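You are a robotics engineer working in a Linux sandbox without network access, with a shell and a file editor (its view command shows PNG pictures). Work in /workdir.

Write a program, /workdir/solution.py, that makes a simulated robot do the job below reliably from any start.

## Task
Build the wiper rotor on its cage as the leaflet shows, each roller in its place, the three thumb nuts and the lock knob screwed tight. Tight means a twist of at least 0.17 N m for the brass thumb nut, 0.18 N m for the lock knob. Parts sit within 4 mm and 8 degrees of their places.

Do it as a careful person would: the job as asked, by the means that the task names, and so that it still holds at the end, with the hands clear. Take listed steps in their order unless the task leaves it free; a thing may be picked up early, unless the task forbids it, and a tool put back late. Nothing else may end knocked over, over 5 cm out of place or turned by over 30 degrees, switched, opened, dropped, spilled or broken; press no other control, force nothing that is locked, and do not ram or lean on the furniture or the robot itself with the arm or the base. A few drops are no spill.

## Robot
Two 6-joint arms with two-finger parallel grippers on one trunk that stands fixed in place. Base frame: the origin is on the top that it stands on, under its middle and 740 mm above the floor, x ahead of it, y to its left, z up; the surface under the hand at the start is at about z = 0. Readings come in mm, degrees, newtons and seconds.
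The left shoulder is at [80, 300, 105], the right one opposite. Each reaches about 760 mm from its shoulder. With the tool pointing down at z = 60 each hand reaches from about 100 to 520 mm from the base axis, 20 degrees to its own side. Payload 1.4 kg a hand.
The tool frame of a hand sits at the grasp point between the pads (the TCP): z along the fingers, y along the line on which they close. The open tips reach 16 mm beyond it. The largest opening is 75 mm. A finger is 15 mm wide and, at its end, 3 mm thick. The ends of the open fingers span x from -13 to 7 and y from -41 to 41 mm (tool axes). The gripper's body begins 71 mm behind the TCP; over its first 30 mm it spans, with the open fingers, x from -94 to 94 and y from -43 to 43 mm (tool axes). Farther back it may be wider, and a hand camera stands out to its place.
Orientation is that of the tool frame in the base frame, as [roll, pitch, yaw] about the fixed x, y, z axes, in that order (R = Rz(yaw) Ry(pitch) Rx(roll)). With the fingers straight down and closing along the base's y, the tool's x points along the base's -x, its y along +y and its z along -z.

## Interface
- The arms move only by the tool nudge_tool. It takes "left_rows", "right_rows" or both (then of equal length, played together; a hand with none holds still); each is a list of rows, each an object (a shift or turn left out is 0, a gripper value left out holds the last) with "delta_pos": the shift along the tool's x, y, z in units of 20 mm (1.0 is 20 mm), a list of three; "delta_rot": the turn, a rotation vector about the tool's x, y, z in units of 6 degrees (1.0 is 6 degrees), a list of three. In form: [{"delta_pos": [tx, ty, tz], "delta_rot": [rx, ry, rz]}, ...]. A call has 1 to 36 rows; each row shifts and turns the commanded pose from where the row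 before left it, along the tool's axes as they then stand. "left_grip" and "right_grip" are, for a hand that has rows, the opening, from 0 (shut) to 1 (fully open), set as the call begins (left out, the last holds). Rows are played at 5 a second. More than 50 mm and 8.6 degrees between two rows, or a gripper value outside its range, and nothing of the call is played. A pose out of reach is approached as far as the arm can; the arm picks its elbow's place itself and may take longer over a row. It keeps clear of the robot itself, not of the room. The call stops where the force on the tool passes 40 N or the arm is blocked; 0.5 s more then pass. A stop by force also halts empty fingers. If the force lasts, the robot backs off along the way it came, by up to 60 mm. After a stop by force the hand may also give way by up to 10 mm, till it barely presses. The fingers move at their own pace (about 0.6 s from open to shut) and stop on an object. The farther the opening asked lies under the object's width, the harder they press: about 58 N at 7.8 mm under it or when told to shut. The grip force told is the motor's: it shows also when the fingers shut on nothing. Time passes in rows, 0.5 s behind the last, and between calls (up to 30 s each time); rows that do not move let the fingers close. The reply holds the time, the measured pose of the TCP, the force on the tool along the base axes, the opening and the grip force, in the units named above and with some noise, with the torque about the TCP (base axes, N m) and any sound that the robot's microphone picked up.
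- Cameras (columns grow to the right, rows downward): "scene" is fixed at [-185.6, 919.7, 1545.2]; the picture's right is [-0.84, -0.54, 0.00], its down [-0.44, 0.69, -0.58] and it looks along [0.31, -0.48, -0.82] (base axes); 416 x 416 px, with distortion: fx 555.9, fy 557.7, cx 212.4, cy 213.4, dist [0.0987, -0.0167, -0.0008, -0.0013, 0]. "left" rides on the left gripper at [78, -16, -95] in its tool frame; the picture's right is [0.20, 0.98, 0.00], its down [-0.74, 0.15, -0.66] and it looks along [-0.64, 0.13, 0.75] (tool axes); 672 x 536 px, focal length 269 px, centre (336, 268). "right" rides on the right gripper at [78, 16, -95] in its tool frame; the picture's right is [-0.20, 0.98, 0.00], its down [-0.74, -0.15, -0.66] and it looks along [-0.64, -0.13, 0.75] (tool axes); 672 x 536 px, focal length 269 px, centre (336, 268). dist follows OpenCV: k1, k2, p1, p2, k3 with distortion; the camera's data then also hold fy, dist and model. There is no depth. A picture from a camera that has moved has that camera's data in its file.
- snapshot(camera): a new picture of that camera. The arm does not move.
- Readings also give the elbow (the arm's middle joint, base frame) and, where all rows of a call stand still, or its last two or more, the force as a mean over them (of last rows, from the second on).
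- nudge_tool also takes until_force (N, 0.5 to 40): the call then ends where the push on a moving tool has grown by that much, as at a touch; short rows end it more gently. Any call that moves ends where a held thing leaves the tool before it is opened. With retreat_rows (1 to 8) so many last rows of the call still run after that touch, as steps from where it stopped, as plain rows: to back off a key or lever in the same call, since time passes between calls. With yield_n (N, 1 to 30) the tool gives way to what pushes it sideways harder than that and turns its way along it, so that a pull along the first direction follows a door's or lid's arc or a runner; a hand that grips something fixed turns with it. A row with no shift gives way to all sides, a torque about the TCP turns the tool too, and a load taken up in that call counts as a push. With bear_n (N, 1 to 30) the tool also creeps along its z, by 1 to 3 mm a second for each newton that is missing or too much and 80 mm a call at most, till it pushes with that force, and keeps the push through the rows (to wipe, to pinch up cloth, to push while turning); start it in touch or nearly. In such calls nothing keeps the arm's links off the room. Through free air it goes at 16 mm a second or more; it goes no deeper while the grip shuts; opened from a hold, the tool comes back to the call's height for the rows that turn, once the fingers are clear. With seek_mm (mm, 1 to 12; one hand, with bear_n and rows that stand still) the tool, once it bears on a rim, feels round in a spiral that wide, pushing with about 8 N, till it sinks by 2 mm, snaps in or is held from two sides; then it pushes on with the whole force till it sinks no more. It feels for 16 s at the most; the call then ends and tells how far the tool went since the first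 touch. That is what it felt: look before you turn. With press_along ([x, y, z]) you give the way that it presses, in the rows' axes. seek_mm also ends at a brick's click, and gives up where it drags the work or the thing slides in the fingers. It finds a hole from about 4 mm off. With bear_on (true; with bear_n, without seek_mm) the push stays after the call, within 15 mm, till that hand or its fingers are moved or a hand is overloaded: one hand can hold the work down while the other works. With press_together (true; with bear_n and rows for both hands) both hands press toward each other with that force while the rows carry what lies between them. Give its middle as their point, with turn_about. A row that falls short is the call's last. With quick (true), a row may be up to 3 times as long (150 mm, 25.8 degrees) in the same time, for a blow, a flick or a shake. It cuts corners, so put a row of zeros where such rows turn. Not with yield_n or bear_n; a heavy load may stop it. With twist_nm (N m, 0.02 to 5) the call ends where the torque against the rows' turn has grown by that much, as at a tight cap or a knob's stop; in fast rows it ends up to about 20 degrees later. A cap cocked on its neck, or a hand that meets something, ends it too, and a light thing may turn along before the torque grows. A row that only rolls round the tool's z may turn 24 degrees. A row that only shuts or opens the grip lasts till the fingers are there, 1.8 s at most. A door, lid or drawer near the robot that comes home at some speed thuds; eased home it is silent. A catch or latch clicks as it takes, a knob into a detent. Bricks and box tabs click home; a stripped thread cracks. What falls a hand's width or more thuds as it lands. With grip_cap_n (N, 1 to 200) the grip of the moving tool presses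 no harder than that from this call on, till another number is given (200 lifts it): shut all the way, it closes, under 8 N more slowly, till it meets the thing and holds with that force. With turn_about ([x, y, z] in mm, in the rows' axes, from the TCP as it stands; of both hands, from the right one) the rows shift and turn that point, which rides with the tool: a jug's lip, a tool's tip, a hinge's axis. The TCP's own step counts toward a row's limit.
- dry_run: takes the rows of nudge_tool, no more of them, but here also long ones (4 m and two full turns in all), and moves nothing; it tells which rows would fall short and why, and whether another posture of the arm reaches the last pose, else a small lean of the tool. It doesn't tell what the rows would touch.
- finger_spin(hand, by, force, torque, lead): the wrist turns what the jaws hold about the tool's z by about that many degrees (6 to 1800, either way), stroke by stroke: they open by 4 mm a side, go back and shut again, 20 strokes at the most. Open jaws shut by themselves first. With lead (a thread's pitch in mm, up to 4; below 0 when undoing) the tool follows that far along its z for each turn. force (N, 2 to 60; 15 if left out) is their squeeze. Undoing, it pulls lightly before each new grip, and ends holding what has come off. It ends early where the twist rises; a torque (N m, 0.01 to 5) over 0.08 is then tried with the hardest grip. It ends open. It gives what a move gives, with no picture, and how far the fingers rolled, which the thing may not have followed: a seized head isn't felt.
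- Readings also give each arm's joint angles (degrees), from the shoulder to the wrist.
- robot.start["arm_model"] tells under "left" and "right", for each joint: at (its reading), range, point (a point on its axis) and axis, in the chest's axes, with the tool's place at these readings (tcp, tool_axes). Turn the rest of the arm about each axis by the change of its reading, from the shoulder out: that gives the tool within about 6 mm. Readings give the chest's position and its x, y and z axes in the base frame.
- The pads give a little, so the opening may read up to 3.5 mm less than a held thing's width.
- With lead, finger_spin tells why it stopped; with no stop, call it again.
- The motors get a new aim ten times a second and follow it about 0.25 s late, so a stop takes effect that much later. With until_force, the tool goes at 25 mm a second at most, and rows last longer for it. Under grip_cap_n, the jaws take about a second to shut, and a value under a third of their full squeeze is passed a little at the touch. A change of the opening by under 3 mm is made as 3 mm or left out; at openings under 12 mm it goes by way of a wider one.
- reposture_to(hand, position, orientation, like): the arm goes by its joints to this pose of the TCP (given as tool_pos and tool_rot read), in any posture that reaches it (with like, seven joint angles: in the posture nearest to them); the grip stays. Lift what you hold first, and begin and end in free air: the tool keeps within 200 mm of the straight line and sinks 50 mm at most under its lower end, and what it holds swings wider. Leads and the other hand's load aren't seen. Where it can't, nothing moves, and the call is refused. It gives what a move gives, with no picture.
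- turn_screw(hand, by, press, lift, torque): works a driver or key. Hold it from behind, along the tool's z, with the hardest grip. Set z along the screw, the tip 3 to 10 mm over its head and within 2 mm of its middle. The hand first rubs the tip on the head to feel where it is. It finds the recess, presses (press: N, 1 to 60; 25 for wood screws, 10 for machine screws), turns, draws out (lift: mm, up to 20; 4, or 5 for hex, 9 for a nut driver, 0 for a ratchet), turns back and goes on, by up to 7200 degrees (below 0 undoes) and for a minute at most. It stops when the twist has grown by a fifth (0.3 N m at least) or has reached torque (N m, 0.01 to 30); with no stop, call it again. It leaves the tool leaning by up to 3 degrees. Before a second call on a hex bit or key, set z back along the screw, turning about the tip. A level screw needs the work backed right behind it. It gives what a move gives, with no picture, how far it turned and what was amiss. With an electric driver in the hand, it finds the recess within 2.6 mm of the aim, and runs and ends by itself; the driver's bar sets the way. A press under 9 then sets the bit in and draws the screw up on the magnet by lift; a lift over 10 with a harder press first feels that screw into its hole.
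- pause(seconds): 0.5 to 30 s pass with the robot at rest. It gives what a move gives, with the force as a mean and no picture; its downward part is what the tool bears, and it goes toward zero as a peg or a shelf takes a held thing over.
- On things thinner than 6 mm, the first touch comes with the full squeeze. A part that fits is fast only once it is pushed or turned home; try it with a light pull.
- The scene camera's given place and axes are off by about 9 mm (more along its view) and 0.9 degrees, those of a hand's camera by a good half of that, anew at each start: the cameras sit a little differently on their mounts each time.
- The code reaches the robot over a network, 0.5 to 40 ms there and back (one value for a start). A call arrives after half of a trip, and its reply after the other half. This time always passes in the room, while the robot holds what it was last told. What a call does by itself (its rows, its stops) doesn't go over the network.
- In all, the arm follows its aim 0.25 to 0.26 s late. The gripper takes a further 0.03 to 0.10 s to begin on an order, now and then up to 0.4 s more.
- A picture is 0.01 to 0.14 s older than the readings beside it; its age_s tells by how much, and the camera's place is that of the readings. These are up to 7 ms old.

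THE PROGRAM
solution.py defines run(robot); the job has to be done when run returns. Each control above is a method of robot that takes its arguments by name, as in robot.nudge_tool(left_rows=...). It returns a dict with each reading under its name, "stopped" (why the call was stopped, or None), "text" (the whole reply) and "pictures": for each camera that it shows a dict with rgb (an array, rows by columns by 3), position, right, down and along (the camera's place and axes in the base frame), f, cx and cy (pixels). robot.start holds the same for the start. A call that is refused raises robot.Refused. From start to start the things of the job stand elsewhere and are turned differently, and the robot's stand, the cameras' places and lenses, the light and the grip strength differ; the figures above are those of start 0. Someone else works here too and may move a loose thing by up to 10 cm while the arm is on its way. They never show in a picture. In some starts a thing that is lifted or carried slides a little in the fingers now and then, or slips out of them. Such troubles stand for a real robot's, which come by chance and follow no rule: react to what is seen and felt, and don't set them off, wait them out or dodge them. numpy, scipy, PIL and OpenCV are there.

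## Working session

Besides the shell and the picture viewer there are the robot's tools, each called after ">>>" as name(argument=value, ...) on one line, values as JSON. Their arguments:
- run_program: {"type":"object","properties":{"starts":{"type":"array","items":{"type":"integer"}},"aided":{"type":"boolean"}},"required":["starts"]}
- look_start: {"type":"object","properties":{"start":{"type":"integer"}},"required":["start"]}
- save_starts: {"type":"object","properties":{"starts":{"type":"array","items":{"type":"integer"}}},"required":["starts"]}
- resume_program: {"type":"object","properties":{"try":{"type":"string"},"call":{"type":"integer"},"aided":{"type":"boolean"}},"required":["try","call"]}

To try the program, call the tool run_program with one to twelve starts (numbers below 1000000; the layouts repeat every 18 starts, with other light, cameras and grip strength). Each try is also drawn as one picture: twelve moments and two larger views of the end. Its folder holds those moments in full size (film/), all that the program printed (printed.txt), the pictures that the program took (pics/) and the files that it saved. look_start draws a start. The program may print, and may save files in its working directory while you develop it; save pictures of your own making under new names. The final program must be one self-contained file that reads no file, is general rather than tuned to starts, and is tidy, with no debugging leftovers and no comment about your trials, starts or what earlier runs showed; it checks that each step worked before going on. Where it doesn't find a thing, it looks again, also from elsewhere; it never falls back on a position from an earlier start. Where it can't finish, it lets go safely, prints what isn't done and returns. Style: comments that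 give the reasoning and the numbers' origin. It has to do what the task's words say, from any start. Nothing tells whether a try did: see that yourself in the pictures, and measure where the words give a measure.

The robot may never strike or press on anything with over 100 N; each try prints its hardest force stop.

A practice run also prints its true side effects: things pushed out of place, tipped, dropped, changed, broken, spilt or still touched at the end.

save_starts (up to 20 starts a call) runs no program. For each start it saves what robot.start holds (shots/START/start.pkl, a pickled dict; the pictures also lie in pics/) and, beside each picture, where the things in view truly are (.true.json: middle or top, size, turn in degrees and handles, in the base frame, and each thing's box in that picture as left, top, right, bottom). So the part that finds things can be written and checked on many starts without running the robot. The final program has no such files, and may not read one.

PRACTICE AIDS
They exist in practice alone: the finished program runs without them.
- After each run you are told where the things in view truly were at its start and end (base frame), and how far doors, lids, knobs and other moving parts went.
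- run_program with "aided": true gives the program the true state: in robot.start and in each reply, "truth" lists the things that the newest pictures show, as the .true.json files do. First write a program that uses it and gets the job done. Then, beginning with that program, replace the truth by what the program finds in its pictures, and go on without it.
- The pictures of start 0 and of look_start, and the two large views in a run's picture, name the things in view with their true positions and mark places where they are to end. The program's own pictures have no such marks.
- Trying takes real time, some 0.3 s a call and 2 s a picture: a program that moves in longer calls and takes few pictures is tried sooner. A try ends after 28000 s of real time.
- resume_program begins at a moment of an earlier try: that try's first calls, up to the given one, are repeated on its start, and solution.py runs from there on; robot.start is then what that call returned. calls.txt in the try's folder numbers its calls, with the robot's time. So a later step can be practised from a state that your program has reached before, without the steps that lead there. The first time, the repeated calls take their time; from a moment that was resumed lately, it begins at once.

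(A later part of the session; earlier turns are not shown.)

```bash
cd /workdir; cat src/k_work.py
```

```text
# ---------------------------------------------------------------- taking parts and setting them down

# The wrist cannot point the fingers straight down as high as the rods' tips, so parts are mounted with leaning
# fingers.  At the table they can lean from about 40 degrees back to 45 forward.
MOUNTING_PITCHES = (30, 24, 36, 42, 50, 55, 60)


class Way:
    """Which hand takes which part, and how (the tool's pose in the part's frame); where it goes, if onto the table."""

    def __init__(self, rating, hand, part, grip, landing=None):
        self.rating, self.hand, self.part, self.grip, self.landing = rating, hand, part, grip, landing


def direct_way(bench, step, parts):
    """The best way in which one hand can take one of the parts and mount it, or None."""
    ways, period = [], step.kind.period or 15
    for hand in bench.hands:
        everything = bench.obstacles(hand, planning=True)
        near = [bench.obstacles(hand, part, planning=True) for part in parts]
        for pitch in MOUNTING_PITCHES:
            placings = {}
            for part, obstacles in zip(parts, near):
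                # A part that lies is taken with the fingers leant back, and stands up as they lean forward.
                table_pitch = pitch - part.tilt * (not part.upright)
                for rating, grip in pick_options(hand, part, table_pitch, obstacles) if table_pitch > -42 else []:
                    top_grip = from_above(step.kind, grip)
                    # Grips that differ by whole periods of the part are mounted alike.
                    alike = round(heading(top_grip[:3, 1])) % period, round(top_grip[2, 2], 1), round(top_grip[2, 3])
                    if alike not in placings:
                        placings[alike] = top_grip[2, 2] < 0 and place_option(hand, top_grip, step, everything)
                    if placings[alike]:
                        rating += placings[alike][0] - abs(pitch - 30) / 3 + (hand is bench.active)
                        ways.append(Way(rating, hand, part, grip))
            if any(way.hand is hand and way.rating > -4 for way in ways):
                break
    # What stands near the jig should go first, as the growing rotor will be in the way.
    return max(ways, key=lambda way: way.rating + max(160 - np.linalg.norm(way.part.middle[:2]), 0) / 5, default=None)


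def free_spots(bench, kind, hands):
    """Places on the table for a part, with room for the fingers, that lie well for the hands; the best first."""
    x, y = np.mgrid[190:480:20, -560:561:20].reshape(2, -1)
    spots = apply(bench.base, np.c_[x, y, 0 * x])
    points = np.vstack(bench.fixed + [surface(part, 8) for part in bench.loose])
    free = cKDTree(points[:, :2]).query(spots[:, :2])[0] - kind.size
    # An arm is most at ease about 330 mm from its shoulder.
    shoulders = [apply(hand.arm.foot(), hand.arm.shoulder) * [1, 1, 0] for hand in hands]
    awkward = np.max([abs(np.linalg.norm(spots - shoulder, axis=1) - 330) for shoulder in shoulders], axis=0)
    chosen = []
    for i in np.argsort(awkward / 3 - np.minimum(free, 75)):
        if free[i] > 12 and len(chosen) < 10 and all(np.linalg.norm(spots[i] - spot) > 40 for spot in chosen):
            chosen.append(spots[i])
    return chosen


def landing_pitches(kind, grip, tilt):
    """The fingers' pitches at which a part in this grip can be let go so that it settles with the tilt.

    Each comes with the pitch at which it would have just that tilt.  The less it has to rock the better.
    """
    if by_its_ends(grip):
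        return [(pitch, pitch) for pitch in (30, 0) if tilt == 90]
    axis = tool_turn(0, 0) @ grip[2, :3]
    lean = heading([axis[2], axis[0]])
    exact = {round(wrap(lean - sign * tilt, 180 if kind.either_way else 360), 1) for sign in (1, -1)}
    pairs = [(pitch - math.copysign(share * kind.catch, pitch), pitch) for share in (0, 0.4, 0.7, 1) for pitch in exact]
    return [pair for pair in pairs if (-70 if kind is DISC else -45) < pair[0] < 70]


def landing(bench, hand, kind, grip, tilt, spot, obstacles):
    """The part as it is best let go over the spot and as it will then rest, or None."""
    def part_at(bearing, pitch, fall=0):
        return kind.resting(spot + Z * fall, tool_turn(bearing, pitch) @ grip[:3, :3].T)

    # The disc cannot be turned over by halves, as it does not stand on its rim.  To take it past that, the fingers
    # have to lean so far that the gripper would touch the table, so it is let go from a little higher up.
    for fall, (pitch, exact) in itertools.product((0, 15, 25, 35) if kind is DISC else [0], landing_pitches(kind, grip, tilt)):
        rated = [(rate_on_table(hand, part_at(bearing, pitch, fall), grip, obstacles), bearing) for bearing in range(0, 360, 15)]
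        # At the best bearing, what lies would lie to the arm just as awkwardly as before; so chance has a say.
        best = max([(rating + bench.chance.normal(0, 8 * (tilt > 0)), bearing) for rating, bearing in rated if rating is not None], default=None)
        if best:
            return part_at(best[1], pitch, fall), part_at(best[1], exact)
    return None


def table_picks(bench, parts):
    """The best ways to take one of the parts, for each hand and pitch; the best first."""
    picks = []
    for cramped, nudge in ((False, 0), (True, 0), (True, 7)):
        for hand, part in itertools.product(bench.hands, parts):
            obstacles = bench.obstacles(hand, part, planning=True)
            obstacles.nudge = nudge
            for pitch in range(-40, 61, 5) if cramped or not part.upright else range(-40, 46, 10):
                options = sorted(pick_options(hand, part, pitch, obstacles, cramped), key=lambda pair: -pair[0])
                picks += [Way(rating - abs(pitch - 30) / 8 - nudge, hand, part, grip) for rating, grip in options[:1 if part.upright else 2]]
        if any(way.rating > -8 for way in picks):
            break
    return sorted(picks, key=lambda way: -way.rating)


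def prospect(bench, step, part):
    """How well a part would lie there: by the way to mount it or, failing that, by whether it could be turned nearer upright."""
    way = direct_way(bench, step, [part])
    if way is not None:
        return max(way.rating, -35)
    lower_tilts = [tilt for tilt in part.kind.tilts if tilt < part.tilt - 20]
    if part.upright or any(landing_pitches(part.kind, way.grip, tilt) for way in table_picks(bench, [part]) for tilt in lower_tilts):
        return -40 - round(part.tilt / 20)
    return -60


def relays(bench, step, parts):
    """Ways to move one of the parts to another spot, rated by how it would lie there; those that set it upright first."""
    kind, picks = step.kind, table_picks(bench, parts)
    nearest = min(bench.hands, key=lambda hand: np.linalg.norm(apply(hand.arm.foot(), hand.arm.shoulder)))
    for tilt in kind.tilts:
        able = [way for way in picks if tilt < way.part.tilt + 20 and landing_pitches(kind, way.grip, tilt)]
        # A part that is to be righted is taken with the pitch that leaves least for the way down.
        able.sort(key=lambda way: max(abs(landing_pitches(kind, way.grip, tilt)[0][1]), 45))
        for way in [way for hand in bench.hands for way in [way for way in able if way.hand is hand][:2]]:
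            obstacles = bench.obstacles(way.hand, way.part, planning=True)
            spots = free_spots(bench, kind, [way.hand, nearest]) + free_spots(bench, kind, [way.hand])
            landings = filter(None, (landing(bench, way.hand, kind, way.grip, tilt, spot, obstacles) for spot in spots))
            for release, settled in itertools.islice(landings, 4):
                yield Way(prospect(bench, step, settled), way.hand, way.part, way.grip, release)


def best_way(bench, step, parts):
    """The way to mount one of the parts or, if there is none or only an awkward one, to move it first; else None."""
    best = direct_way(bench, step, parts)
    others = relays(bench, step, parts)
    # A rating under -16 means steep fingers and only a few mm of room, which is worth a detour for a part that lies.
    while best is None or best.rating < (-35 if best.part.upright else -16):
        way = next(others, None)
        if way is None:
            break
        if best is None or way.rating > best.rating + 5 * (best.landing is None):
            best = way
    return best


def look_closely(bench, hand, part):
    """Takes a picture of a loose part from just above it.  Returns the part as it shows there, and its likeness."""
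    view, bench.views = hand.look(), []
    bench.loose.remove(part)
    others = [JIG] + bench.mounted + bench.loose
    spread = np.maximum(CLOSE_BY, [0, 0, 0, 2, 2, 0]) if part.kind.radius > 20 else CLOSE_BY
    share, seen = fit(part, around(part.T, 10, 2), [view], spread, others, reaches=(5, 4, 3, 2, 2))
    score = likeness(share, seen, [view])
    LOG_("pick fit", part.kind.name, share, score, between(part.T, seen.T))
    if score < 0.5:
        bench.doubted.append(part)
        raise Failed("it is no longer where it was")
    over = other_way_up(seen, [view], others)
    bench.loose.append(over or seen)
    if over:
        raise Failed("it is the other way up than was thought")
    return seen, score


def pick(bench, way):
    """Looks at a part from close above, takes it and lifts it."""
    hand, part, grip = way.hand, way.part, way.grip
    rise, spare = Z * hover_for(part), Z * spare_of(part, grip)
    hover, low = (hand.posture(shifted(part.T @ grip, by)) for by in (rise, spare))
    bench.go(hand, hover, opening_for(part, grip), then=[low])
    # Unless this works, the next try will come from another side.
    hand.refused.append(hover)
    seen, score = look_closely(bench, hand, part)
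    T = seen.T @ grip
    hand.settle(hand.posture(shifted(T, rise)))
    # Beside its own feet the robot may not let the fingers go all the way down.
    descents = filter(None, (hand.line_rows(shifted(T, share * spare), 7) for share in (0, 0.4, 0.7, 1)))
    rows = next(filter(hand.allowed, descents), None)
    if rows is None:
        raise Blocked("seen from close by, it is out of reach in this way")
    bench.loose.remove(seen)
    why = hand.play(rows) or hand.play(hand.still(4), 0)
    LOG_("shut", hand.gap, between(T, hand.tool)[:3], hand.force, why)
    # The pads give, so the gap reads up to 3.5 mm less than the part's width.
    if why or not -5.5 < hand.gap - width_of(part, grip) < 4.5:
        bench.doubted += [part] * (score < 0.7)
        hand.grip(opening_for(part, grip))
        hand.line(shifted(T, rise), 9)
        raise Failed("the fingers missed it")
    hand.refused = [q for q in hand.refused if q is not hover]
    # The fingers have pushed the part to the middle between them.
    in_hand = inv(hand.tool) @ seen.T
    hand.held = part.kind.at(shifted(in_hand, -Y * apply(in_hand, grip[:3, 3])[1]))
    hand.line(shifted(hand.goal, rise), 9)


def set_down(bench, hand, part):
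    """Puts the held part on the table in the pose of "part", and lifts the open fingers away."""
    grip, rise = inv(hand.held.T), Z * hover_for(part)
    T = part.T @ grip
    bench.go(hand, hand.posture(shifted(T, rise)), then=[hand.posture(T)])
    # The command goes 2 mm too low, so that the part surely touches.
    hand.line(shifted(T, -Z * 2), 5)
    LOG_("set down", part.kind.at(hand.tool @ hand.held.T).heights(), hand.force)
    hand.held = None
    hand.grip(hand.gap + 13)
    hand.line(shifted(T, rise), 7)


def put_away(bench, hand):
    """Sets the held part down on a free spot, upright if it can."""
    kind, grip, obstacles = hand.held.kind, inv(hand.held.T), bench.obstacles(hand, planning=True)
    for tilt in kind.tilts:
        for spot in free_spots(bench, kind, [hand]):
            found = landing(bench, hand, kind, grip, tilt, spot, obstacles)
            if found:
                return set_down(bench, hand, found[0])
    raise Failed(f"there is no place to set the {kind.name} down")


# ---------------------------------------------------------------- putting parts on


def held_height(hand):
    return (hand.tool @ hand.held.T)[2, 3]


def stir(hand, step, turn, radius):
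    """Presses the part lightly on the ledge that it has caught on, and circles it till its bore finds the way.

    The arm yields by a millimetre to each newton, so a command 5 mm too low presses with 5 N.  What has to
    fit in its turn as well is rocked to and fro meanwhile.
    """
    z, grip = held_height(hand) - 5, inv(hand.held.T)
    rock = {RING: 1.5, SPIDER: 1.5, COUPLING: 2 * radius}.get(step.kind, 0)
    shares = np.r_[np.linspace(0.3, 1, 14), 1, 1, 0.8, 0.5, 0, 0]
    hand.move([hand.posture(shifted(step.at_height(z, turn + rock * share * math.sin(0.7 * i)), polar(radius * share, 50 * i)) @ grip)
               for i, share in enumerate(shares)])


def lower(bench, hand, step, turn):
    """Takes the held part down over the tip and each ledge.  Returns whether it went all the way."""
    grip = inv(hand.held.T)
    lowest = lowest_height(hand, grip, step, turn, bench.obstacles(hand))
    for ledge in step.ledges:
        goal = max(ledge - 12, lowest - 5)
        for radius in (3, 5, 7, None):
            hand.line(step.at_height(goal, turn) @ grip, 4)
            LOG_("lower", goal - ledge, between(step.at_height(ledge, turn), hand.tool @ hand.held.T), hand.force)
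            if held_height(hand) < ledge - 3.2:
                break
            if radius is None:
                return False
            stir(hand, step, turn, radius)
    if step.threaded:
        # Its 5 mm of lead-in are too little to go by the readings of so soft an arm.
        gauge(bench, hand)
        LOG_("on the stud", between(step.at_height(step.rest, turn), hand.tool @ hand.held.T))
        return held_height(hand) < step.rest + LEAD_IN / 2
    if goal > lowest - 2:
        hand.line(step.at_height(lowest - 2 * (lowest == step.rest), turn) @ grip, 9)
    LOG_("lowest", held_height(hand) - lowest, lowest - step.rest, hand.force)
    return True


def withdraw(bench, hand, step):
    """Lets go and lifts the fingers clear of the tip and of the part."""
    hand.held, bench.pending = None, step.kind.at(step.at_height(step.rest))
    hand.grip(release_for(step.kind))
    T, top = hand.goal, max(step.entry, step.rest + step.kind.height)
    for height in (28, 22, 16, 0, -20):
        rows = hand.line_rows(shifted(T, Z * max(top + height - T[2, 3], 10)), 14)
        if rows and hand.allowed(rows):
            return hand.move(rows)


def bring_over(bench, hand, step):
    """Brings the held part to just above its tip, upright as measured.  Returns the turn that it has there."""
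    for _ in range(4):
        option = place_option(hand, inv(hand.held.T), step, bench.obstacles(hand, planning=True))
        if option is None:
            break
        over, down = (hand.posture(step.at_height(z, option[1]) @ inv(hand.held.T)) for z in (step.entry + ABOVE, step.entry))
        try:
            bench.go(hand, over, then=[down])
        except Blocked:
            continue
        moved = gauge(bench, hand)
        q = hand.arm.solve(step.at_height(step.entry + 8, option[1]) @ inv(hand.held.T), 1)
        # If it has slid or swivelled much, the hand has to go to a new posture and measure again.
        if q is not None and np.linalg.norm(moved[:3]) < 5 and np.linalg.norm(moved[3:]) < 4:
            for _ in range(3):
                if np.linalg.norm(hand.settle(q)[:2]) < 1.2:
                    break
            return option[1]
    raise Failed("it sits badly in the hand")


def put_on(bench, hand, step):
    """Takes the held part down its rod or the shaft and lets it go."""
    step.begun = True
    hand.held.T = inv(from_above(step.kind, inv(hand.held.T)))
    for _ in range(4):
        turn = bring_over(bench, hand, step)
        over = step.at_height(step.entry + ABOVE, turn) @ inv(hand.held.T)
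        try:
            if lower(bench, hand, step, turn):
                return withdraw(bench, hand, step)
        except Failed as trouble:
            print(f"While lowering {step.name}: {trouble}")
            if not hand.holds():
                return withdraw(bench, hand, step)
        hand.line(over, 6)
    raise Failed("it would not go on")


# ---------------------------------------------------------------- screwing

# The task asks for 0.17 and 0.18 N m; the arm's friction adds up to 0.07 N m to a reading.
TIGHT = 0.25
# From the first thread to the seat, in degrees: about six turns of 1 mm.
RUN_DOWN = {NUT: 2140, KNOB: 2215}
# A seated nut goes on by some 30 degrees while the twist rises and the fingers begin to slip on it.  In a long
# stroke they would then wander off it, so the last strokes are short, and they add up to well over those 30 degrees.
SHORT_STROKE, OVERRUN = 24, 110


def widest_stroke(bench, step):
    """The hand, grip and range of turns that give the longest stroke round a nut or knob.

    The wrist's own roll is of no use, as the fingers lean; the whole hand swings about the stud.
    """
    best, turns = (0,), np.arange(-180, 180, 4)
    for hand in bench.hands:
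        obstacles = bench.obstacles(hand, bench.pending, planning=True)
        for pitch in (16, 20, 30, 42, 55):
            grip = grip_at(Z * (step.kind.reach + 1.5), tool_turn(0, pitch))
            free = [all(rate_column(hand, step.at_height(step.bottom, turn) @ grip, (0, step.rest - step.bottom + 1), gap, obstacles, 2.5)
                        is not None for gap in (step.kind.width - 1.5, release_for(step.kind))) for turn in turns]
            for stretch, in ndimage.find_objects(ndimage.label(free)[0]):
                low, high = turns[stretch][[0, -1]]
                hover = hand.arm.solve(step.at_height(step.rest + 16, (low + high) / 2) @ grip)
                rating = min(high - low, 140) - abs(pitch - 30) / 3
                if hover is not None and rating > best[0] and all(span(hover, q) > 50 for q in hand.refused):
                    best = (rating, hand, grip, low, high)
    if best[0] < 12:
        raise Failed("no hand can turn it")
    return best[1:]


def twist_about(hand, point):
    """The clockwise twist that the hand puts on an upright axis through the point, N m."""
    to_world = hand.arm.foot()[:3, :3]
    return (to_world @ hand.torque + np.cross((hand.tool[:3, 3] - point) / 1000, to_world @ hand.force))[2]


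def screw(bench, step, part, left):
    """Turns a nut or knob clockwise, stroke by stroke, by the degrees that are left to its seat, and on till it is tight.

    Returns whether it has twice withstood the twist that counts as tight.
    """
    hand, grip, low, high = widest_stroke(bench, step)
    middle, z, opening = (low + high) / 2, part.at[2], release_for(step.kind)
    LOG_("stroke", hand.name, low, high, angle(grip[:3, 2], -Z), left)

    def arc(start, end):
        turns = np.linspace(start, end, int(abs(end - start) / 8) + 2)
        return [hand.posture(step.at_height(z, middle + turn) @ grip) for turn in np.r_[start, turns]]

    def turn_now():
        return wrap(heading((inv(step.seat) @ hand.tool @ inv(grip))[:3, 0]) - middle)

    bench.go(hand, hand.posture(step.at_height(max(z, step.rest - 2) + 16, middle) @ grip), opening + 4)
    felt = 0
    try:
        hand.line(step.at_height(z, middle) @ grip, 5)
        hand.lag = np.zeros(6)
        while left > -(OVERRUN if felt >= 2 else 5 * OVERRUN):
            half = np.clip(0 if felt else left - 20, SHORT_STROKE, high - low) / 2
            hand.move(arc(turn_now(), half), opening)
            # Over many strokes the command could drift off the stud; booking half of each miss keeps it there.
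            hand.aim = (hand.aim + hand.q) / 2
            # The strokes that tighten it run to their end; the others stop where the twist rises.
            stopped = hand.play(arc(half, -half), 0, **({} if -OVERRUN < left < 45 else {"twist_nm": TIGHT}))
            if not hand.holds():
                raise Failed("the fingers lost it")
            turned = max(half - turn_now(), 10)
            left, z = left - turned, max(step.bottom, min(z, part.at[2] - 1) - turned / 360)
            if "torque" in (stopped or "") or twist_about(hand, part.at) > TIGHT:
                felt += 1
                # The seat is not where the count has it if it is first felt later, or three times in a row sooner.
                left = 0 if felt == (1 if left < 0 else 3) else left
            elif left > 45:
                felt = 0
            STROKE_(hand, step, stopped, turned, left, felt)
        return felt >= 2
    finally:
        hand.move(arc(turn_now(), 0), opening)
        hand.line(step.at_height(step.rest + 14, middle) @ grip, 6)
```

```bash
cd /workdir; cat src/i_plan.py; cat flips.py; cat lk.py; cat cases.py
```

```text
# ---------------------------------------------------------------- the steps, and the ways to do them


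class Step:
    """A part's place ("seat"), and the heights of the tip and of the ledges on which it may catch on its way there."""

    def __init__(self, kind, where, seat, ledges):
        self.kind, self.seat, self.entry = kind, seat, ledges[0]
        self.name = f"the {kind.name} {where}"
        self.bottom = seat[2, 3]
        self.ledges = [z for z in ledges if z > self.bottom + 3]
        # A nut or knob drops over the plain lead-in of its stud and then rests on the thread.
        self.threaded = kind in (NUT, KNOB)
        self.rest = self.entry - LEAD_IN if self.threaded else self.bottom
        self.begun = False  # whether a hand has set out for the place with a part

    def at_height(self, z, turn=0.0):
        return shifted(self.seat, Z * (z - self.bottom)) @ pose(turn=rmat(Z * turn))


LEAD_IN = 5.5
SHAFT_TOP = SPIDER_SEAT + SPIDER.height
# The leaflet's pictures 2, 3, 5 and 6: each rod's rollers from the bottom up.  The ring (picture 4) lies halfway.
ROLLERS = {"red": (LONG, SHORT, MEDIUM, MEDIUM), "green": (MEDIUM, MEDIUM, SHORT, LONG), "yellow": (SHORT, LONG, LONG, SHORT)}


def leaflet_steps():
    """The leaflet's pictures 2 to 11."""
    steps, tops, rod = [], dict.fromkeys(RODS, CAGE_TOP), (ROD_TOP, ROD_SHOULDER)
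    for layer in range(4):
        if layer == 2:
            steps.append(Step(RING, "on the rods", pose(Z * tops["red"]), rod))
            tops = {name: z + RING.height for name, z in tops.items()}
        for name, kinds in ROLLERS.items():
            steps.append(Step(kinds[layer], f"in layer {layer + 1} of the {name} rod", pose(RODS[name] + Z * tops[name]), rod))
            tops[name] += kinds[layer].height
    steps.append(Step(SPIDER, "on the rods", pose(Z * SPIDER_SEAT), (ROD_TOP,)))
    steps += [Step(NUT, f"on the {name} rod", pose(at + Z * (SPIDER_SEAT + 6)), (ROD_TOP,)) for name, at in RODS.items()]
    shaft = (SHAFT_TOP, SPIDER_SEAT + 60.5, SPIDER_SEAT + 41.6)
    return steps + [Step(kind, "on the shaft", pose(Z * (SPIDER_SEAT + z)), shaft) for kind, z in ((DISC, 28.2), (COUPLING, 41.6), (KNOB, 61.8))]


# The last 16 mm of a finger's pad, a wedge, in the tool frame.
PAD = np.array([[x, 0, z] for z in range(17) for x in range(-20, 8) if x >= -4 - 0.93 * (16 - z)], float)


def grip_at(at, turn):
    """The tool's pose in which the pads' lowest corner is as high as a point, and their lowest 9 mm centre on it."""
    pad = PAD @ turn.T
    lowest = pad[:, 2].min()
    return pose(at - np.r_[pad[pad[:, 2] < lowest + 9, :2].mean(axis=0), lowest], turn)


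def grips_on(part, pitch, cramped=False):
    """The poses of the tool, in a part's frame, in which it can take that part with the fingers leant by pitch.

    For a cramped place there are more of them: near the part's top and, if it lies, by its two ends.
    """
    kind = part.kind
    if part.upright:
        if kind is RING:
            # Across its wall, between two holes, so that the fingers go down between the rods.
            spots = [(polar(40, b + aside), b + aside + way) for b in (60, 180, 300) for aside in (0, -18, 18) for way in (90, -90)]
        else:
            # The coupling is drawn round but is 24 mm across one way and 28 the other, in step with its hexagon.
            spots = [(np.zeros(3), b) for b in range(0, 360, 6 if cramped else 60 if kind is COUPLING else 15)]
        heights = {kind.reach, kind.reach + kind.spare * cramped}
        return [grip_at(at + Z * height, tool_turn(bearing, pitch)) for at, bearing in spots for height in heights]
    # What has fallen over is taken across its axis, with the pads reaching 6 mm below it.
    axis = heading(part.T[:3, 2])
    at = part.middle - Z * min(6, part.middle[2] - part.heights()[0] - 2.5)
    if part.sprawls:
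        # The spider's arms would be in the way there, so it is taken by the end of the one that stands up.
        at = max(apply(part.T, [hole + Z * 3 for hole in RODS.values()]), key=lambda end: end[2]) - Z * 7
    spots = [(at, bearing) for bearing in (range(0, 360, 15) if part.tilt > 160 else (axis, axis + 180))]
    if cramped and kind.either_way:
        spots += [(at - polar(before, axis + way), axis + way) for way in (90, -90) for before in (0, 4)]
    return [inv(part.T) @ grip_at(at, tool_turn(bearing, pitch)) for at, bearing in spots]


def by_its_ends(grip):
    return abs(grip[2, 1]) > 0.7


def from_above(kind, grip):
    """A grip on a part that may go on either way up, counted from the end that is to be its top."""
    return pose(Z * kind.height, rmat(X * 180)) @ grip if kind.either_way and grip[2, 2] > 0 else grip


def width_of(part, grip):
    """How wide a part is where the fingers take it."""
    kind = part.kind
    return kind.height if by_its_ends(grip) else kind.width if part.upright else 21.5 if part.sprawls else 2 * kind.radius


def opening_for(part, grip):
    return width_of(part, grip) + 13


def spare_of(part, grip):
    """How much higher than in this grip the pads could still take a part."""
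    return max(part.kind.reach + part.kind.spare - apply(grip, PAD)[:, 2].min(), 0) * part.upright


def release_for(kind):
    return kind.width + 7


def hung_up(part):
    """Whether a loose part is on a rod or the shaft."""
    return part.heights()[0] > CAGE_TOP + 3 and np.linalg.norm(part.at[:2]) < 50


def hover_for(part):
    """How far above its grip the hand waits and looks, and how far it lifts: clear of the part's top and of its rod."""
    low, high = part.heights()
    tip = SHAFT_TOP if part.kind in (DISC, COUPLING, KNOB) else ROD_TOP
    return max(35, high - low - part.kind.reach + 12, (tip + 12 - low) * hung_up(part))


def comfort(q):
    """Less near a joint's limit, with a straight elbow or with a wrist that is bent far aside."""
    return min(room(q), 10) / 2 - max(55 - q[2], 0) / 4 - abs(q[4] - 90) / 12


def rate_column(hand, T, heights, gap, obstacles, least=3.0):
    """How good it is to move the tool straight up and down through these heights above T; None if it can't be done."""
    postures = []
    for height in heights:
        postures.append(hand.arm.solve(shifted(T, Z * height)))
        if postures[-1] is None or any(span(postures[-1], q) < 50 for q in hand.refused):
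            return None
    clear = 20.0
    for q in postures:
        clear = min(clear, obstacles.from_arm(hand.arm, q, gap))
        if clear < least:
            return None
    return min(map(comfort, postures)) - 40 / clear


def rate_on_table(hand, part, grip, obstacles):
    """How good a grip is for taking a part from the table or setting it down there."""
    rise = hover_for(part)
    return rate_column(hand, part.T @ grip, (0, rise / 2, rise), opening_for(part, grip), obstacles)


def pick_options(hand, part, pitch, obstacles, cramped=False):
    """The grips with which a hand can take a part, each with its rating."""
    rated = [(rate_on_table(hand, part, grip, obstacles), grip) for grip in grips_on(part, pitch, cramped)]
    return [(rating, grip) for rating, grip in rated if rating is not None]


ABOVE = 20.0  # a part comes in so far above the tip that it has to go over


def lowest_height(hand, grip, step, turn, obstacles):
    """How far down its rod the hand can take a part before the gripper or the arm comes near anything."""
    lowest = step.entry
    for z in np.linspace(step.entry, step.rest, int((step.entry - step.rest) / 7) + 2):
        q = hand.arm.solve(step.at_height(z, turn) @ grip)
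        if q is None or obstacles.from_arm(hand.arm, q, release_for(step.kind)) < 3:
            break
        lowest = z
    return lowest


def place_option(hand, grip, step, obstacles):
    """The best turn of the part for this step, with its rating, or None.  The less it has to slide by itself the better."""
    heights, rated = (ABOVE, 0, max(step.rest, step.ledges[-1] - 10) - step.entry), []
    for turn in range(0, 360, step.kind.period or 15):
        T = step.at_height(step.entry, turn) @ grip
        rating = rate_column(hand, T, heights, release_for(step.kind), obstacles)
        if rating is not None:
            # The shaft hides some of a nut from the camera if the line of sight passes it within 16 mm.
            aside = from_line(np.zeros((1, 2)), (T @ hand.arm.told_mount)[:2, 3], step.seat[:2, 3])[0]
            rated.append((rating - 0.7 * max(16 - aside, 0) * (step.kind is NUT), turn))
    return max([(rating - (lowest_height(hand, grip, step, turn, obstacles) - step.rest) / 15, turn)
                for rating, turn in sorted(rated)[-7:]], default=None)


def looking_postures(arm, target):
    """Postures in which the camera looks down at a point from 20 or 30 cm, with the fingers out of the way."""
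    for bearing in range(-180, 180, 15):
        for distance, elevation, pitch in ((190, 30, 38), (200, 45, 22), (260, 50, 20), (280, 35, 35), (330, 65, 5)):
            eye = target - distance * polar(math.cos(math.radians(elevation)), bearing, -math.sin(math.radians(elevation)))
            turn = tool_turn(bearing, pitch)
            q = arm.solve(pose(eye - turn @ arm.told_mount[:3, 3], turn), 4)
            if q is not None:
                yield q


# offline: a fallen part at a random place; how many relays till it is mounted?  python3 flips.py seed count kind:tilt ...
exec(open('plan_all.py').read())
rng=np.random.default_rng(int(sys.argv[1]))
for spec in sys.argv[3:]:
  name,tilt=spec.split(':'); kind=[k for k in KINDS if name in k.name][0]; tilt=float(tilt)
  for n in range(int(sys.argv[2])):
    s=int(rng.integers(18)); b=layout(s); steps=leaflet_steps(); i=[j for j,st in enumerate(steps) if st.kind is kind][0]
    for st in steps[:i]:
        b.loose.remove([p for p in b.loose if p.kind is st.kind][0]); b.mounted.append(st.kind.at(st.seat))
    old=[p for p in b.loose if p.kind is kind][0]; b.loose=[p for p in b.loose if p.kind is not kind]
    tree=cKDTree(np.vstack(b.fixed+[surface(p,4) for p in b.loose+b.mounted]))
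    while True:
        at=old.at*[1,1,0]*rng.uniform(.55,1)+np.r_[rng.normal(0,45,2),0]
        p=kind.resting(at,rmat(Z*rng.uniform(0,360))@rmat(-Y*tilt))
        if tree.query(surface(p,4))[0].min()>3 and not on_plate(at,5) and 130<apply(inv(b.base),at)[0]<520: break
    b.loose.append(p); out=[]; t=time.time()
    try: fake_move(b,steps[i],out)
    except (Failed,IndexError,AttributeError) as e: out.append(f'<<FAIL {e}>>')
    print(s,spec,apply(inv(b.base),at)[:2].round(),*[o.replace(kind.name,'') for o in out][:7],f'{time.time()-t:.0f}s',flush=True)
from cases import *
_R={}
def RL(s):
    if s not in _R: _R.clear(); _R[s]=runlog(f'028_start{s}')
    return _R[s]
def case(s,call):
    R=RL(s); c=[c for c in cases(f'028_start{s}') if c['call']==call][0]; b=state_before(R,call)
    b.mounted=[p for p in b.mounted if p.at[2]>-100]
    return R,c,b,[l for l in R['log'] if c['call']<l['call']<=c['end']]
def near_views(L,at,n=4):
    out=[]
    for l in L:
        A=Arm(1 if l['h']=='left' else -1,l['mount']); A.errors,A.placement=l['errors'],l['placement']; T=A.camera(l['q']); p=apply(inv(T),at)
        if p[2]>50 and abs(p[0]/p[2])<1.1 and -0.9<p[1]/p[2]<0.35: out.append((np.linalg.norm(p),l))
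    return [view_of(l) for _,l in sorted(out,key=lambda p:p[0])[:n]]
def strip(s,call,at,size=70,n=3,out=260):
    R,c,b,L=case(s,call); w=apply(b.base,at); V=near_views(L,w,n)
    ims=[crop(v,[],w,size,out) for v in V]; ims+=[np.zeros((out,out,3),np.uint8)]*(n-len(ims))
    for im,v in zip(ims,V): cv2.putText(im,f'{s}/{call} d{np.linalg.norm(v.eye-w):.0f}',(3,14),0,.5,(255,255,0),1)
    return ims
# the drill's searches: (run, first call, last call, kind) and what was true
from dev import *
import dev,re
dev.LOG_=lambda *a:None
def cases(run):
    out=[]; cur=None
    for line in open(f'runs/{run}/printed.txt').read().split('-----')[0].split('\n'):
        m=re.match(r'!!\[(\d+) \S+\] (?:Trouble with|While lowering) the (\w+ \w+).*(TEST DROP|left the tool|slipped|missed it|no longer)',line) 
        if m:
            if cur and cur['end'] is None: cur['end']=int(m[1]); cur['how']='?'
            cur=dict(run=run,call=int(m[1]),kind=kind_named(m[2]),why=m[3],end=None); out.append(cur); continue
        m=re.match(r'\[(\d+) \S+\] way \w+ \S+ \S+ (\S+) \[(.*?)\]',line)
        if m and cur and cur['end'] is None: cur.update(end=int(m[1]),how='found',tilt=float(m[2]),at=np.array(m[3].split(),float))
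        m=re.match(r'!!\[(\d+) \S+\] .*not to be found',line)
        if m and cur and cur['end'] is None: cur.update(end=int(m[1]),how='LOST')
    return [c for c in out if c['end']]
def true_of(R,c):
    L=[l for l in R['log'] if c['call']<l['call']<=c['end']]; B=[l for l in R['log'] if l['call']<=c['call']]
    old={tuple(t['centre']) for l in B[-60:]+B[:40] for t in l['truth'] or [] if c['kind'].name in t['name']}
    return {(tuple(t['centre']),t['tilt']) for l in L for t in l['truth'] or [] if c['kind'].name in t['name'] and (c['kind'].count==1 or tuple(t['centre']) not in old)}
if __name__=='__main__':
  for s in range(54,62):
    run=f'028_start{s}'; R=runlog(run)
    for c in cases(run):
        if c['why']=='TEST DROP' or c['how']=='LOST': print(s,c['call'],c['kind'].name[:8],c['why'][:6],c['how'],c['end']-c['call'],*([c['at'].round().astype(int).tolist(),round(c['tilt'])] if 'at' in c else []),'|',*[f'{[int(x) for x in a]}t{t:.0f}' for a,t in list(true_of(R,c))[:2]])
```

```bash
cd /workdir; export OMP_NUM_THREADS=1; (python3 rep.py 1 2 lost > v/rep_lost1.txt 2>&1 &) ; cat dev.py; cat hooks.py; cat exp.py; cat plan_all.py
```

```text
# loads the program's sources into the caller's namespace, with helpers for offline work
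import glob,pickle,sys,os,time
for _f in sorted(glob.glob('/workdir/src/*.py')): exec(compile(open(_f).read(),_f,'exec'))
from show import load
from scipy.spatial.transform import Rotation as Rot
np.set_printoptions(precision=2,suppress=True,linewidth=220)
View.rgb=property(lambda s: s.fine/np.float32(64))
def read_T(r,h): return pose(r[h+'_tool_pos'],Rot.from_euler('xyz',r[h+'_tool_rot'],degrees=True).as_matrix())
def cam_T(pic): return pose(pic['position'],np.array([pic['right'],pic['down'],pic['along']]).T)
def old_views(run,h,tags):
    L=[l for l in load(run) if l['cam']==h]
    A=Arm(1 if h=='left' else -1,inv(read_T(L[0]['r'],h))@cam_T(L[0]['pic']))
    return A,{t:[View(A,A.read_joints(read_T(l['r'],h)),l['r'][h+'_finger_gap'],l['pic']) for l in L if l['tag']==t] for t in tags}
def paint(view,things,k=2,masked=True,gamma=.8,mask=False):
    im=cv2.resize((255*(view.rgb/255)**gamma).astype(np.uint8),None,fx=k,fy=k,interpolation=cv2.INTER_CUBIC)
    if mask:
        cs=cv2.findContours(cv2.resize(view.open,None,fx=k,fy=k),cv2.RETR_LIST,cv2.CHAIN_APPROX_NONE)[0]; cv2.drawContours(im,cs,-1,(0,255,255),1)
    for t in things:
        for p in Match(view,t,2,things,masked).pixels: cv2.circle(im,tuple(np.round((p+.5)*k-.5).astype(int).tolist()),1,(255,0,255),-1)
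    return im
def runlog(run):
    R=pickle.load(open(f'/workdir/runs/{run}/log.pkl','rb'))
    return R
def pic_of(l):
    p=l['pic']
    return dict(p,rgb=cv2.imdecode(np.frombuffer(p['rgb'],np.uint8),1)) if isinstance(p['rgb'],bytes) else p
def view_of(l):
    A=Arm(1 if l['h']=='left' else -1,l['mount']); A.errors,A.placement=l['errors'].copy(),l['placement']
    return View(A,l['q'],l['gap'],pic_of(l))
def kind_named(n): return [k for k in KINDS if k.name==n][0]
def LOG_(*a): print(*a)
def put(im,name='a'): cv2.imwrite(f'/workdir/v/{name}.png',np.ascontiguousarray(im[...,::-1]))
def tile(ims,cols): 
    ims=list(ims)+[0*ims[0]]*(-len(ims)%cols); return np.vstack([np.hstack(ims[i:i+cols]) for i in range(0,len(ims),cols)])
def embed_marks(*pairs):
    out=[]
    for run,call in pairs:
        M=runlog(run)['marks']; out.append(dict(M[call],fixed=M['fixed']))
    embed(out)
def replay(run,tags=None,fresh=False):
    "views of a run, per hand, with arms as last logged (or uncalibrated)"
    L=runlog(run)['log']; arms={}; V={'left':[],'right':[]}
    for l in L:
        A=arms[l['h']]=Arm(1 if l['h']=='left' else -1,l['mount'])
        if not fresh: A.errors,A.placement=l['errors'].copy(),l['placement']
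    for n,l in enumerate(L):
        if tags is None or l['tag'] in tags:
            v=View(arms[l['h']],l['q'],l['gap'],pic_of(l)); v.n=n; v.tag=l['tag']; v.truth=l['truth']; V[l['h']].append(v)
    return arms,V
def calibrated(run):
    f=f'/workdir/v/cal_{run}.pkl'; A,V=replay(run,('round',),fresh=True)
    if os.path.exists(f):
        for h,(e,p,sl) in pickle.load(open(f,'rb')).items():
            A[h].errors,A[h].placement=e,p
            for v,s in zip(V[h],sl): v.update(s)
        return A,V
    for h in V:
        place_arm(A[h],V[h]); calibrate_on_edges(A[h],V[h],[],PLATE,(6,5,4,3)); calibrate_on_edges(A[h],V[h],[v for v in V[h] if v.gap>70],JIG,(4,3,3,2,2))
    pickle.dump({h:(A[h].errors,A[h].placement,[v.slack for v in V[h]]) for h in V},open(f,'wb'))
    return A,V
def truths(run):
    "every thing that the run's pictures showed, by first sighting"
    out=[]
    for l in runlog(run)['log']:
        for t in l['truth'] or []:
            if not any(t['name']==o['name'] and np.linalg.norm(np.subtract(t['centre'],o['centre']))<8 for o in out): out.append(t)
    return out
def embed(obj,path='/workdir/state.py'):
    import base64,zlib
    open(path,'w').write('import base64,zlib,pickle\nSTATE=pickle.loads(zlib.decompress(base64.b64decode("%s")))\n'%base64.b64encode(zlib.compress(pickle.dumps(obj))).decode())
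def fit_model(fn,p,spread,T,views,free=(3,3,.2,.2,.2,5),reaches=(6,5,4,3,3,2,2,2)):
    "fits a parametric shape and its pose to several views"
    names=list(p); x=np.array([p[k] for k in names],float); x0=x.copy(); sp=np.array([spread.get(k,2) for k in names]); T0=T
    mk=lambda x: fn(**dict(zip(names,x)))
    for reach in reaches:
        n=len(x); E=Equations(n+6+6*len(views)); E.expect(np.arange(n),x0-x,sp); E.expect(n+np.arange(6),between(T,T0),free)
        th=Thing('x',mk(x),T); alt=[mk(x+1e-4*e) for e in np.eye(n)]; ag=[]
        for i,v in enumerate(views):
            si=n+6+6*i+np.arange(6); E.expect(si,-v.slack,SLACK*1.5)
            m=Match(v,th,reach); eye=apply(inv(T),v.eye); o=th.shape.outline(eye)[:,:3]
            if not len(m.points): continue
            k=cKDTree(apply(T,o)).query(m.points)[1]
            J=np.array([((((a.outline(eye)[:,:3]-o)[k]/1e-4)@T[:3,:3].T)*m.gradient).sum(1) if len(a.outline(eye))==len(o) else 0*k for a in alt]).T
            E.add(np.r_[np.arange(n+6),si],np.c_[J,m.rows(T[:3,3]),-m.rows(v.eye)],m.offset,m.weights()*4); ag.append(round(m.agreement()/len(m.points),2))
        s=E.solve(); x=x+s[:n]; T=twisted(T,s[n:n+6])
        for i,v in enumerate(views): v.update(v.slack+s[n+6+6*i:n+12+6*i])
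    print({k:round(float(a),2) for k,a in zip(names,x)},'at',T[:3,3],rvec(T),ag)
    return Thing('x',mk(x),T)
def crop(view,things,c,size,out=400,dots=True,gamma=.7,masked=True):
    p,d=view.project(np.asarray(c,float)); r=view.f*size/d; k=out/(2*r)
    M=np.array([[k,0,out/2-k*p[0]],[0,k,out/2-k*p[1]]])
    im=cv2.warpAffine((255*(view.rgb/255)**gamma).astype(np.uint8),M,(out,out),flags=cv2.INTER_CUBIC)
    for t in things if dots else []:
        for q in Match(view,t,2,things,masked).pixels: cv2.circle(im,tuple(np.round((q-p)*k+out/2).astype(int).tolist()),1,(255,0,255),-1)
    return im
RUNS={int(r.split('start')[1]):r for r in ['007_start0','007_start15','007_start17']+[f'008_start{i}' for i in (2,3,4,5,6)]+[f'012_start{i}' for i in (1,7,8,9,10,11,12,13,14,16)]}
RUNS=dict(sorted(RUNS.items()))
def kind_of(name): return [k for k in KINDS if k.name in name][0] if any(k.name in name for k in KINDS) else None
def world_truth(run,A):
    "true parts in the world frame, by the mean of both arms' idea of the base"
    out=[]
    for t in truths(run):
        k=kind_of(t['name'])
        if k: out.append((k,apply(base_of(A),t['centre'])*[1,1,0],t))
    return out
def base_of(A):
    l,r=[apply(A[h].foot(),A[h].shoulder) for h in ('left','right')]; R=rmat(Z*(heading(l-r)-90))
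    return pose((l+r)/2*[1,1,0]-R@[60,0,0],R)
def found_parts(s): return [[k for k in KINDS if k.name==n][0].at(T) for n,T in pickle.load(open(f'/workdir/v/parts{s}.pkl','rb'))]
def mosaic(views,low,high,z=10,cell=1.):
    P=Patch.__new__(Patch); P.CELL=cell; P.__init__(low,high); acc=0; n=0
    for v in views:
        m=P.from_above(v,v.open,z)[...,None]*1./(np.sqrt((P.x-v.eye[0])**2+(P.y-v.eye[1])**2+v.eye[2]**2)[...,None]/300)**8
        acc=acc+m*np.dstack([P.from_above(v,np.ascontiguousarray(v.rgb[...,c]*MAT_COLOUR[c]/v.mat[c]),z) for c in range(3)]); n=n+m
    return np.clip(acc/(n+1e-9),0,255).astype(np.uint8)[::-1,::-1].copy()
class H:
    def __init__(s,name,arm): s.name=name; s.arm=arm; s.q=PARKED.copy(); s.gap=75
def crop2(view,part,hiders,c,size,out=330,masked=True,extra=()):
    im=crop(view,[],c,size,out); p,d=view.project(np.asarray(c,float)); k=out/(2*view.f*size/d)
    for t,col in [(part,(255,0,255))]+[(e,(0,255,255)) for e in extra]:
        m=Match(view,t,2,hiders,masked)
        for q,o,s in zip(m.pixels,m.offset,m.strength): cv2.circle(im,tuple(np.round((q-p)*k+out/2).astype(int).tolist()),1,col if abs(o)<1 and s>.3 else (255,255,0),-1)
    return im
def held_at(l): return kind_named(l['held'][0]).at(l['held'][1].copy())
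def regauge(R,call,size=32,out=400):
    "replays the gauge whose picture was this call"
    l=[l for l in R['log'] if l['call']==call][0]; v=view_of(l); b=bench_at(R,max(k for k in R['marks'] if k!='fixed' and k<=call))
    h=[h for h in b.hands if h.name==l['h']][0]; h.q=l['q']; h.gap=l['gap']; h.held=held_at(l); h.look=lambda: v
    gauge(b,h); part=h.held.kind.at(h.tool@h.held.T); hid=[JIG]+b.mounted+[part,Gripper(v.tool,v.gap)]
    return crop2(v,part,hid,part.at+Z*min(0,part.kind.height/2-6),size,out,masked=False,extra=[ROD_TIPS])
class FH(Hand):
    def __init__(s,name,arm,q=PARKED): s.name=name; s.arm=arm; s.q=q.copy(); s.aim=q.copy(); s.lag=np.zeros(6); s.gap=s.opening=75; s.held=None; s.rows=0; s.refused=[]
    def allowed(s,goals): return min(from_robot(s.arm,q,s.opening) for q in goals)>-4
    def play(s,goals,opening=None,**k):
        s.q=goals[-1].copy(); s.aim=s.q+s.lag; s.rows+=len(goals)
        if opening is not None: s.gap=s.opening=opening
def bench_at(R,call=None):
    M=R['marks']; S=M[call or min(k for k in M if k!='fixed')]; b=Bench.__new__(Bench); b.hands=[]
    for n,d in zip(('left','right'),S['hands']):
        A=Arm(1 if n=='left' else -1,d['mount']); A.errors,A.placement=d['errors'],d['placement']; h=FH(n,A,d['q']); h.gap=d['gap']; h.opening=d['opening']; b.hands.append(h)
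        h.held=kind_named(d['held'][0][0]).at(d['held'][0][1]) if d['held'] else None
    b.active=b.hands[0]; b.doubted=[]; b.overlooked=[]; b.pending=None; b.views=[]; b.base=S['base']; b.fixed=[p/4 for p in M['fixed'][:4]]; b.ground=M['fixed'][4]/4 if len(M['fixed'])>4 else None; b.chance=np.random.default_rng(0); b.loose,b.mounted=[[kind_named(n).at(T) for n,T in S[k]] for k in ('loose','mounted')]
    return b
def layout(s):
    "a bench with fake hands for a surveyed layout"
    f=f'/workdir/v/bench{s}.pkl'
    if not os.path.exists(f):
        A,V=calibrated(RUNS[s]); b=Bench.__new__(Bench); b.hands=[FH(h,A[h]) for h in ('left','right')]; b.base=base_frame(b.hands)
        fixed=fixed_points(V['left']+V['right'],b.table(),b.base,found_parts(s))
        pickle.dump(([(A[h].told_mount,A[h].errors,A[h].placement) for h in ('left','right')],fixed),open(f,'wb'))
    arms,fixed=pickle.load(open(f,'rb')); b=Bench.__new__(Bench); b.hands=[]
    for n,side,(m,e,p) in zip(('left','right'),(1,-1),arms):
        A=Arm(side,m); A.errors,A.placement=e,p; b.hands.append(FH(n,A))
    b.base=base_frame(b.hands); b.fixed=fixed; b.loose=found_parts(s); b.mounted=[]; b.active=b.hands[0]; b.doubted=[]; b.overlooked=[]; b.pending=None; b.views=[]; b.chance=np.random.default_rng(0)
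    return b
def state_before(R,call): return bench_at(R,max(k for k in R['marks'] if k!='fixed' and k<=call))
def shot(R,call): return [l for l in R['log'] if l['call']==call][0]
# ---- development only
import pickle,time,os,base64,zlib
np.set_printoptions(precision=2,suppress=True,linewidth=220)
LOG=[]; TAG=['']; WALL={}; ROBOT=[None]; MARKS={}
def LOG_(*a): print('[%d %.0fs]'%(ROBOT[0].n,ROBOT[0].t),*[round(x,2) if isinstance(x,float) else x for x in a])
def look(self):
    r=self.robot.snapshot(camera=self.name); pic=r['pictures'][self.name]
    v=View(self.arm,self.q,self.gap,pic)
    LOG.append(dict(h=self.name,q=self.q,gap=self.gap,tag=TAG[0],aim=self.aim.copy(),t=self.reply['t'],call=ROBOT[0].n,truth=r.get('truth'),errors=self.arm.errors.copy(),placement=self.arm.placement,mount=self.arm.told_mount,
        held=self.held and (self.held.kind.name,self.held.T.copy()),pic=dict(rgb=cv2.imencode('.png',np.asarray(pic['rgb'],np.uint8))[1].tobytes(),f=pic['f'],cx=pic['cx'],cy=pic['cy'])))
    v.n=len(LOG)-1
    return v
Hand.look=look
def save(**k): pickle.dump(dict(log=LOG,marks=MARKS,**k),open('log.pkl','wb'))
class Timed:
    def __init__(s,r): s.r=r; s.start=r.start; s.Refused=r.Refused; WALL['t0']=time.time(); s.n=0; s.t=0; ROBOT[0]=s; s.truth=None
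    def fake(s):
        s.start=dict(s.start,pictures={h:dict(position=np.zeros(3),right=X,down=Y,along=Z) for h in ('left','right')}); return s
    def __getattr__(s,n):
        f=getattr(s.r,n)
        def g(**k):
            t=time.time(); s.n+=1; o=f(**k); [print('SOUND',o[x]) for x in o if 'sound' in x or 'heard' in x]; WALL[n]=WALL.get(n,0)+time.time()-t; s.t=o.get('t',s.t); s.truth=o.get('truth') or s.truth; return o
        return g
def wall(): print('wall %.0f cpu %.0f'%(time.time()-WALL['t0'],time.process_time()),{k:round(v) for k,v in WALL.items() if k!='t0'})
def things_out(ps): return [(p.kind.name,p.T.copy()) for p in ps]
def things_in(ps): return [[k for k in KINDS if k.name==n][0].at(T) for n,T in ps]
def mark(b,name,**extra):
    "keeps all that a resumed try needs"
    if 'fixed' not in MARKS: MARKS['fixed']=[np.round(p*4).astype(np.int16) for p in b.fixed+[b.ground]]
    MARKS[ROBOT[0].n]=dict(name=name,call=ROBOT[0].n,base=b.base,loose=things_out(b.loose),mounted=things_out(b.mounted),extra=extra,
        hands=[dict(errors=h.arm.errors.copy(),placement=h.arm.placement,mount=h.arm.told_mount,aim=h.aim.copy(),lag=h.lag.copy(),opening=h.opening,q=h.q.copy(),gap=h.gap,held=things_out([h.held] if h.held else [])) for h in b.hands])
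    LOG_('MARK',name)
def restore(robot):
    "the embedded state whose postures are those of robot.start"
    class Stub(Hand):
        def note(s,r):
            if 'left_tool_pos' in r: Hand.note(s,r)
    robot.fake(); b=Bench(robot)
    S=min(STATE,key=lambda S:sum(span(h.q,d['q']) for h,d in zip(b.hands,S['hands']))+abs(S.get('t',0)-robot.start['t'])*('t' in S))
    b.base=S['base']; b.loose=things_in(S['loose']); b.mounted=things_in(S['mounted']); b.fixed=[p/4 for p in S['fixed']]; robot.n=S['call']; robot.t=robot.start['t']
    for h,d in zip(b.hands,S['hands']):
        h.arm.errors,h.arm.placement,h.arm.told_mount,h.aim,h.lag,h.opening=d['errors'],d['placement'],d['mount'],d['aim'],d['lag'],d['opening']
        h.held=(things_in(d['held'])+[None])[0]
    print('restored',S['name'],S['call'],[round(span(h.q,d['q']),1) for h,d in zip(b.hands,S['hands'])])
    return b,S
def tr(name): return [(t['centre'],t['yaw'],t['tilt'],t['foot_top_z']) for t in ROBOT[0].truth or [] if name in t['name'] and t['foot_top_z'][0]>16]
job=run; NOTES=[]; _print=print
def print(*a,**k):
    s=' '.join(str(x) for x in a)
    if not s.startswith('['): NOTES.append('%d:%s'%(ROBOT[0].n,s[:130])); s='!![%d %.0fs] '%(ROBOT[0].n,ROBOT[0].t)+s
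    _print(s)
def BEGIN_(b,step): TAG[0]=step.name; mark(b,step.name)
def STROKE_(hand,step,why,turned,left,felt):
    if why or left<100 or felt: LOG_('stroke',round(turned),'left',round(left),'felt',felt,'gap',hand.gap,'tz',twist_about(hand,step.seat[:3,3]),why and why[:70])
def run(robot):
    TAG[0]='round'
    try: job(Timed(robot))
    finally:
        save(); _print('-'*2400); _print('\n'.join(NOTES[-8:])); _print('t',round(ROBOT[0].t),'wall %.0f cpu %.0f'%(time.time()-WALL['t0'],time.process_time()))
exec(open('dev.py').read())
def fake_move(b,step,out):
    "plans and routes one part to its place"
    for k in range(12):
        parts=[p for p in b.loose if p.kind is step.kind]
        w=best_way(b,step,parts); h=w.hand; T=w.part.T@w.grip
        try: b.go(h,h.posture(shifted(T,Z*hover_for(w.part))),opening_for(w.part,w.grip),then=[h.posture(T)])
        except Blocked as e: out.append('B'+str(e)[:8]); continue
        b.loose.remove(w.part); g=from_above(step.kind,w.grip); h.held=step.kind.at(inv(g)); h.gap=h.opening=width_of(w.part,w.grip)-1.5
        if w.landing:
            out.append(f'[relay {step.kind.name} {h.name[0]}{w.rating:.0f} p{angle(T[:3,2],-Z):.0f} {apply(inv(b.base),w.part.at)[:2].round()}t{w.part.tilt:.0f}->{apply(inv(b.base),w.landing.at)[:2].round()}t{w.landing.tilt:.0f}]')
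            T=w.landing.T@w.grip; b.go(h,h.posture(shifted(T,Z*hover_for(w.landing))),then=[h.posture(T)]); h.held=None
            t=min(step.kind.tilts,key=lambda t:abs(t-w.landing.tilt)+100*(t>0 and w.landing.tilt<step.kind.catch+1)); ax=w.landing.T[:3,2]; ax=-ax if step.kind.either_way and ax[2]<0 else ax
            R=w.landing.T[:3,:3] if w.landing.tilt<.1 or w.landing.tilt>179.9 else rmat(unit(np.cross(Z,ax))*(t-w.landing.tilt))@w.landing.T[:3,:3]
            p=step.kind.resting(w.landing.middle*[1,1,0],R)
            if p.upright: p=step.kind.resting(p.middle*[1,1,0],rmat(Z*heading(R[:,0])))
            b.loose.append(p); continue
        out.append(f'{h.name[0]}{w.rating:.0f}')
        for i in range(4):
            o=place_option(h,g,step,b.obstacles(h,planning=True))
            if o is None: raise Failed('no place option')
            try: b.go(h,h.posture(step.at_height(step.entry+ABOVE,o[1])@g),then=[h.posture(step.at_height(step.entry,o[1])@g)]); h.held=None; return
            except Blocked as e: out.append('P'+str(e)[:8])
        raise Failed('blocked')
    raise Failed('rounds')
if __name__=='__main__' and sys.argv[0].endswith('plan_all.py'):
  for s in map(int,sys.argv[1:]):
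    b=layout(s); out=[]; t=time.time()
    for step in leaflet_steps():
        for h in b.hands: h.refused=[]
        try: fake_move(b,step,out)
        except (Failed,IndexError) as e: out.append(f'<<{step.name}: {e}>>'); b.hands[0].held=b.hands[1].held=None
        if step.threaded:
            try: h,g,lo,hi=widest_stroke(b,step); out.append(f'({h.name[0]}{angle(g[:3,2],-Z):.0f}:{hi-lo})'); b.go(h,h.posture(step.at_height(step.rest+16,(lo+hi)/2)@g),33)
            except Failed as e: out.append(f'<<{e}>>')
        b.mounted.append(step.kind.at(step.seat))
    print(s,*out,f'{time.time()-t:.0f}s',sum(h.rows for h in b.hands),flush=True)
```

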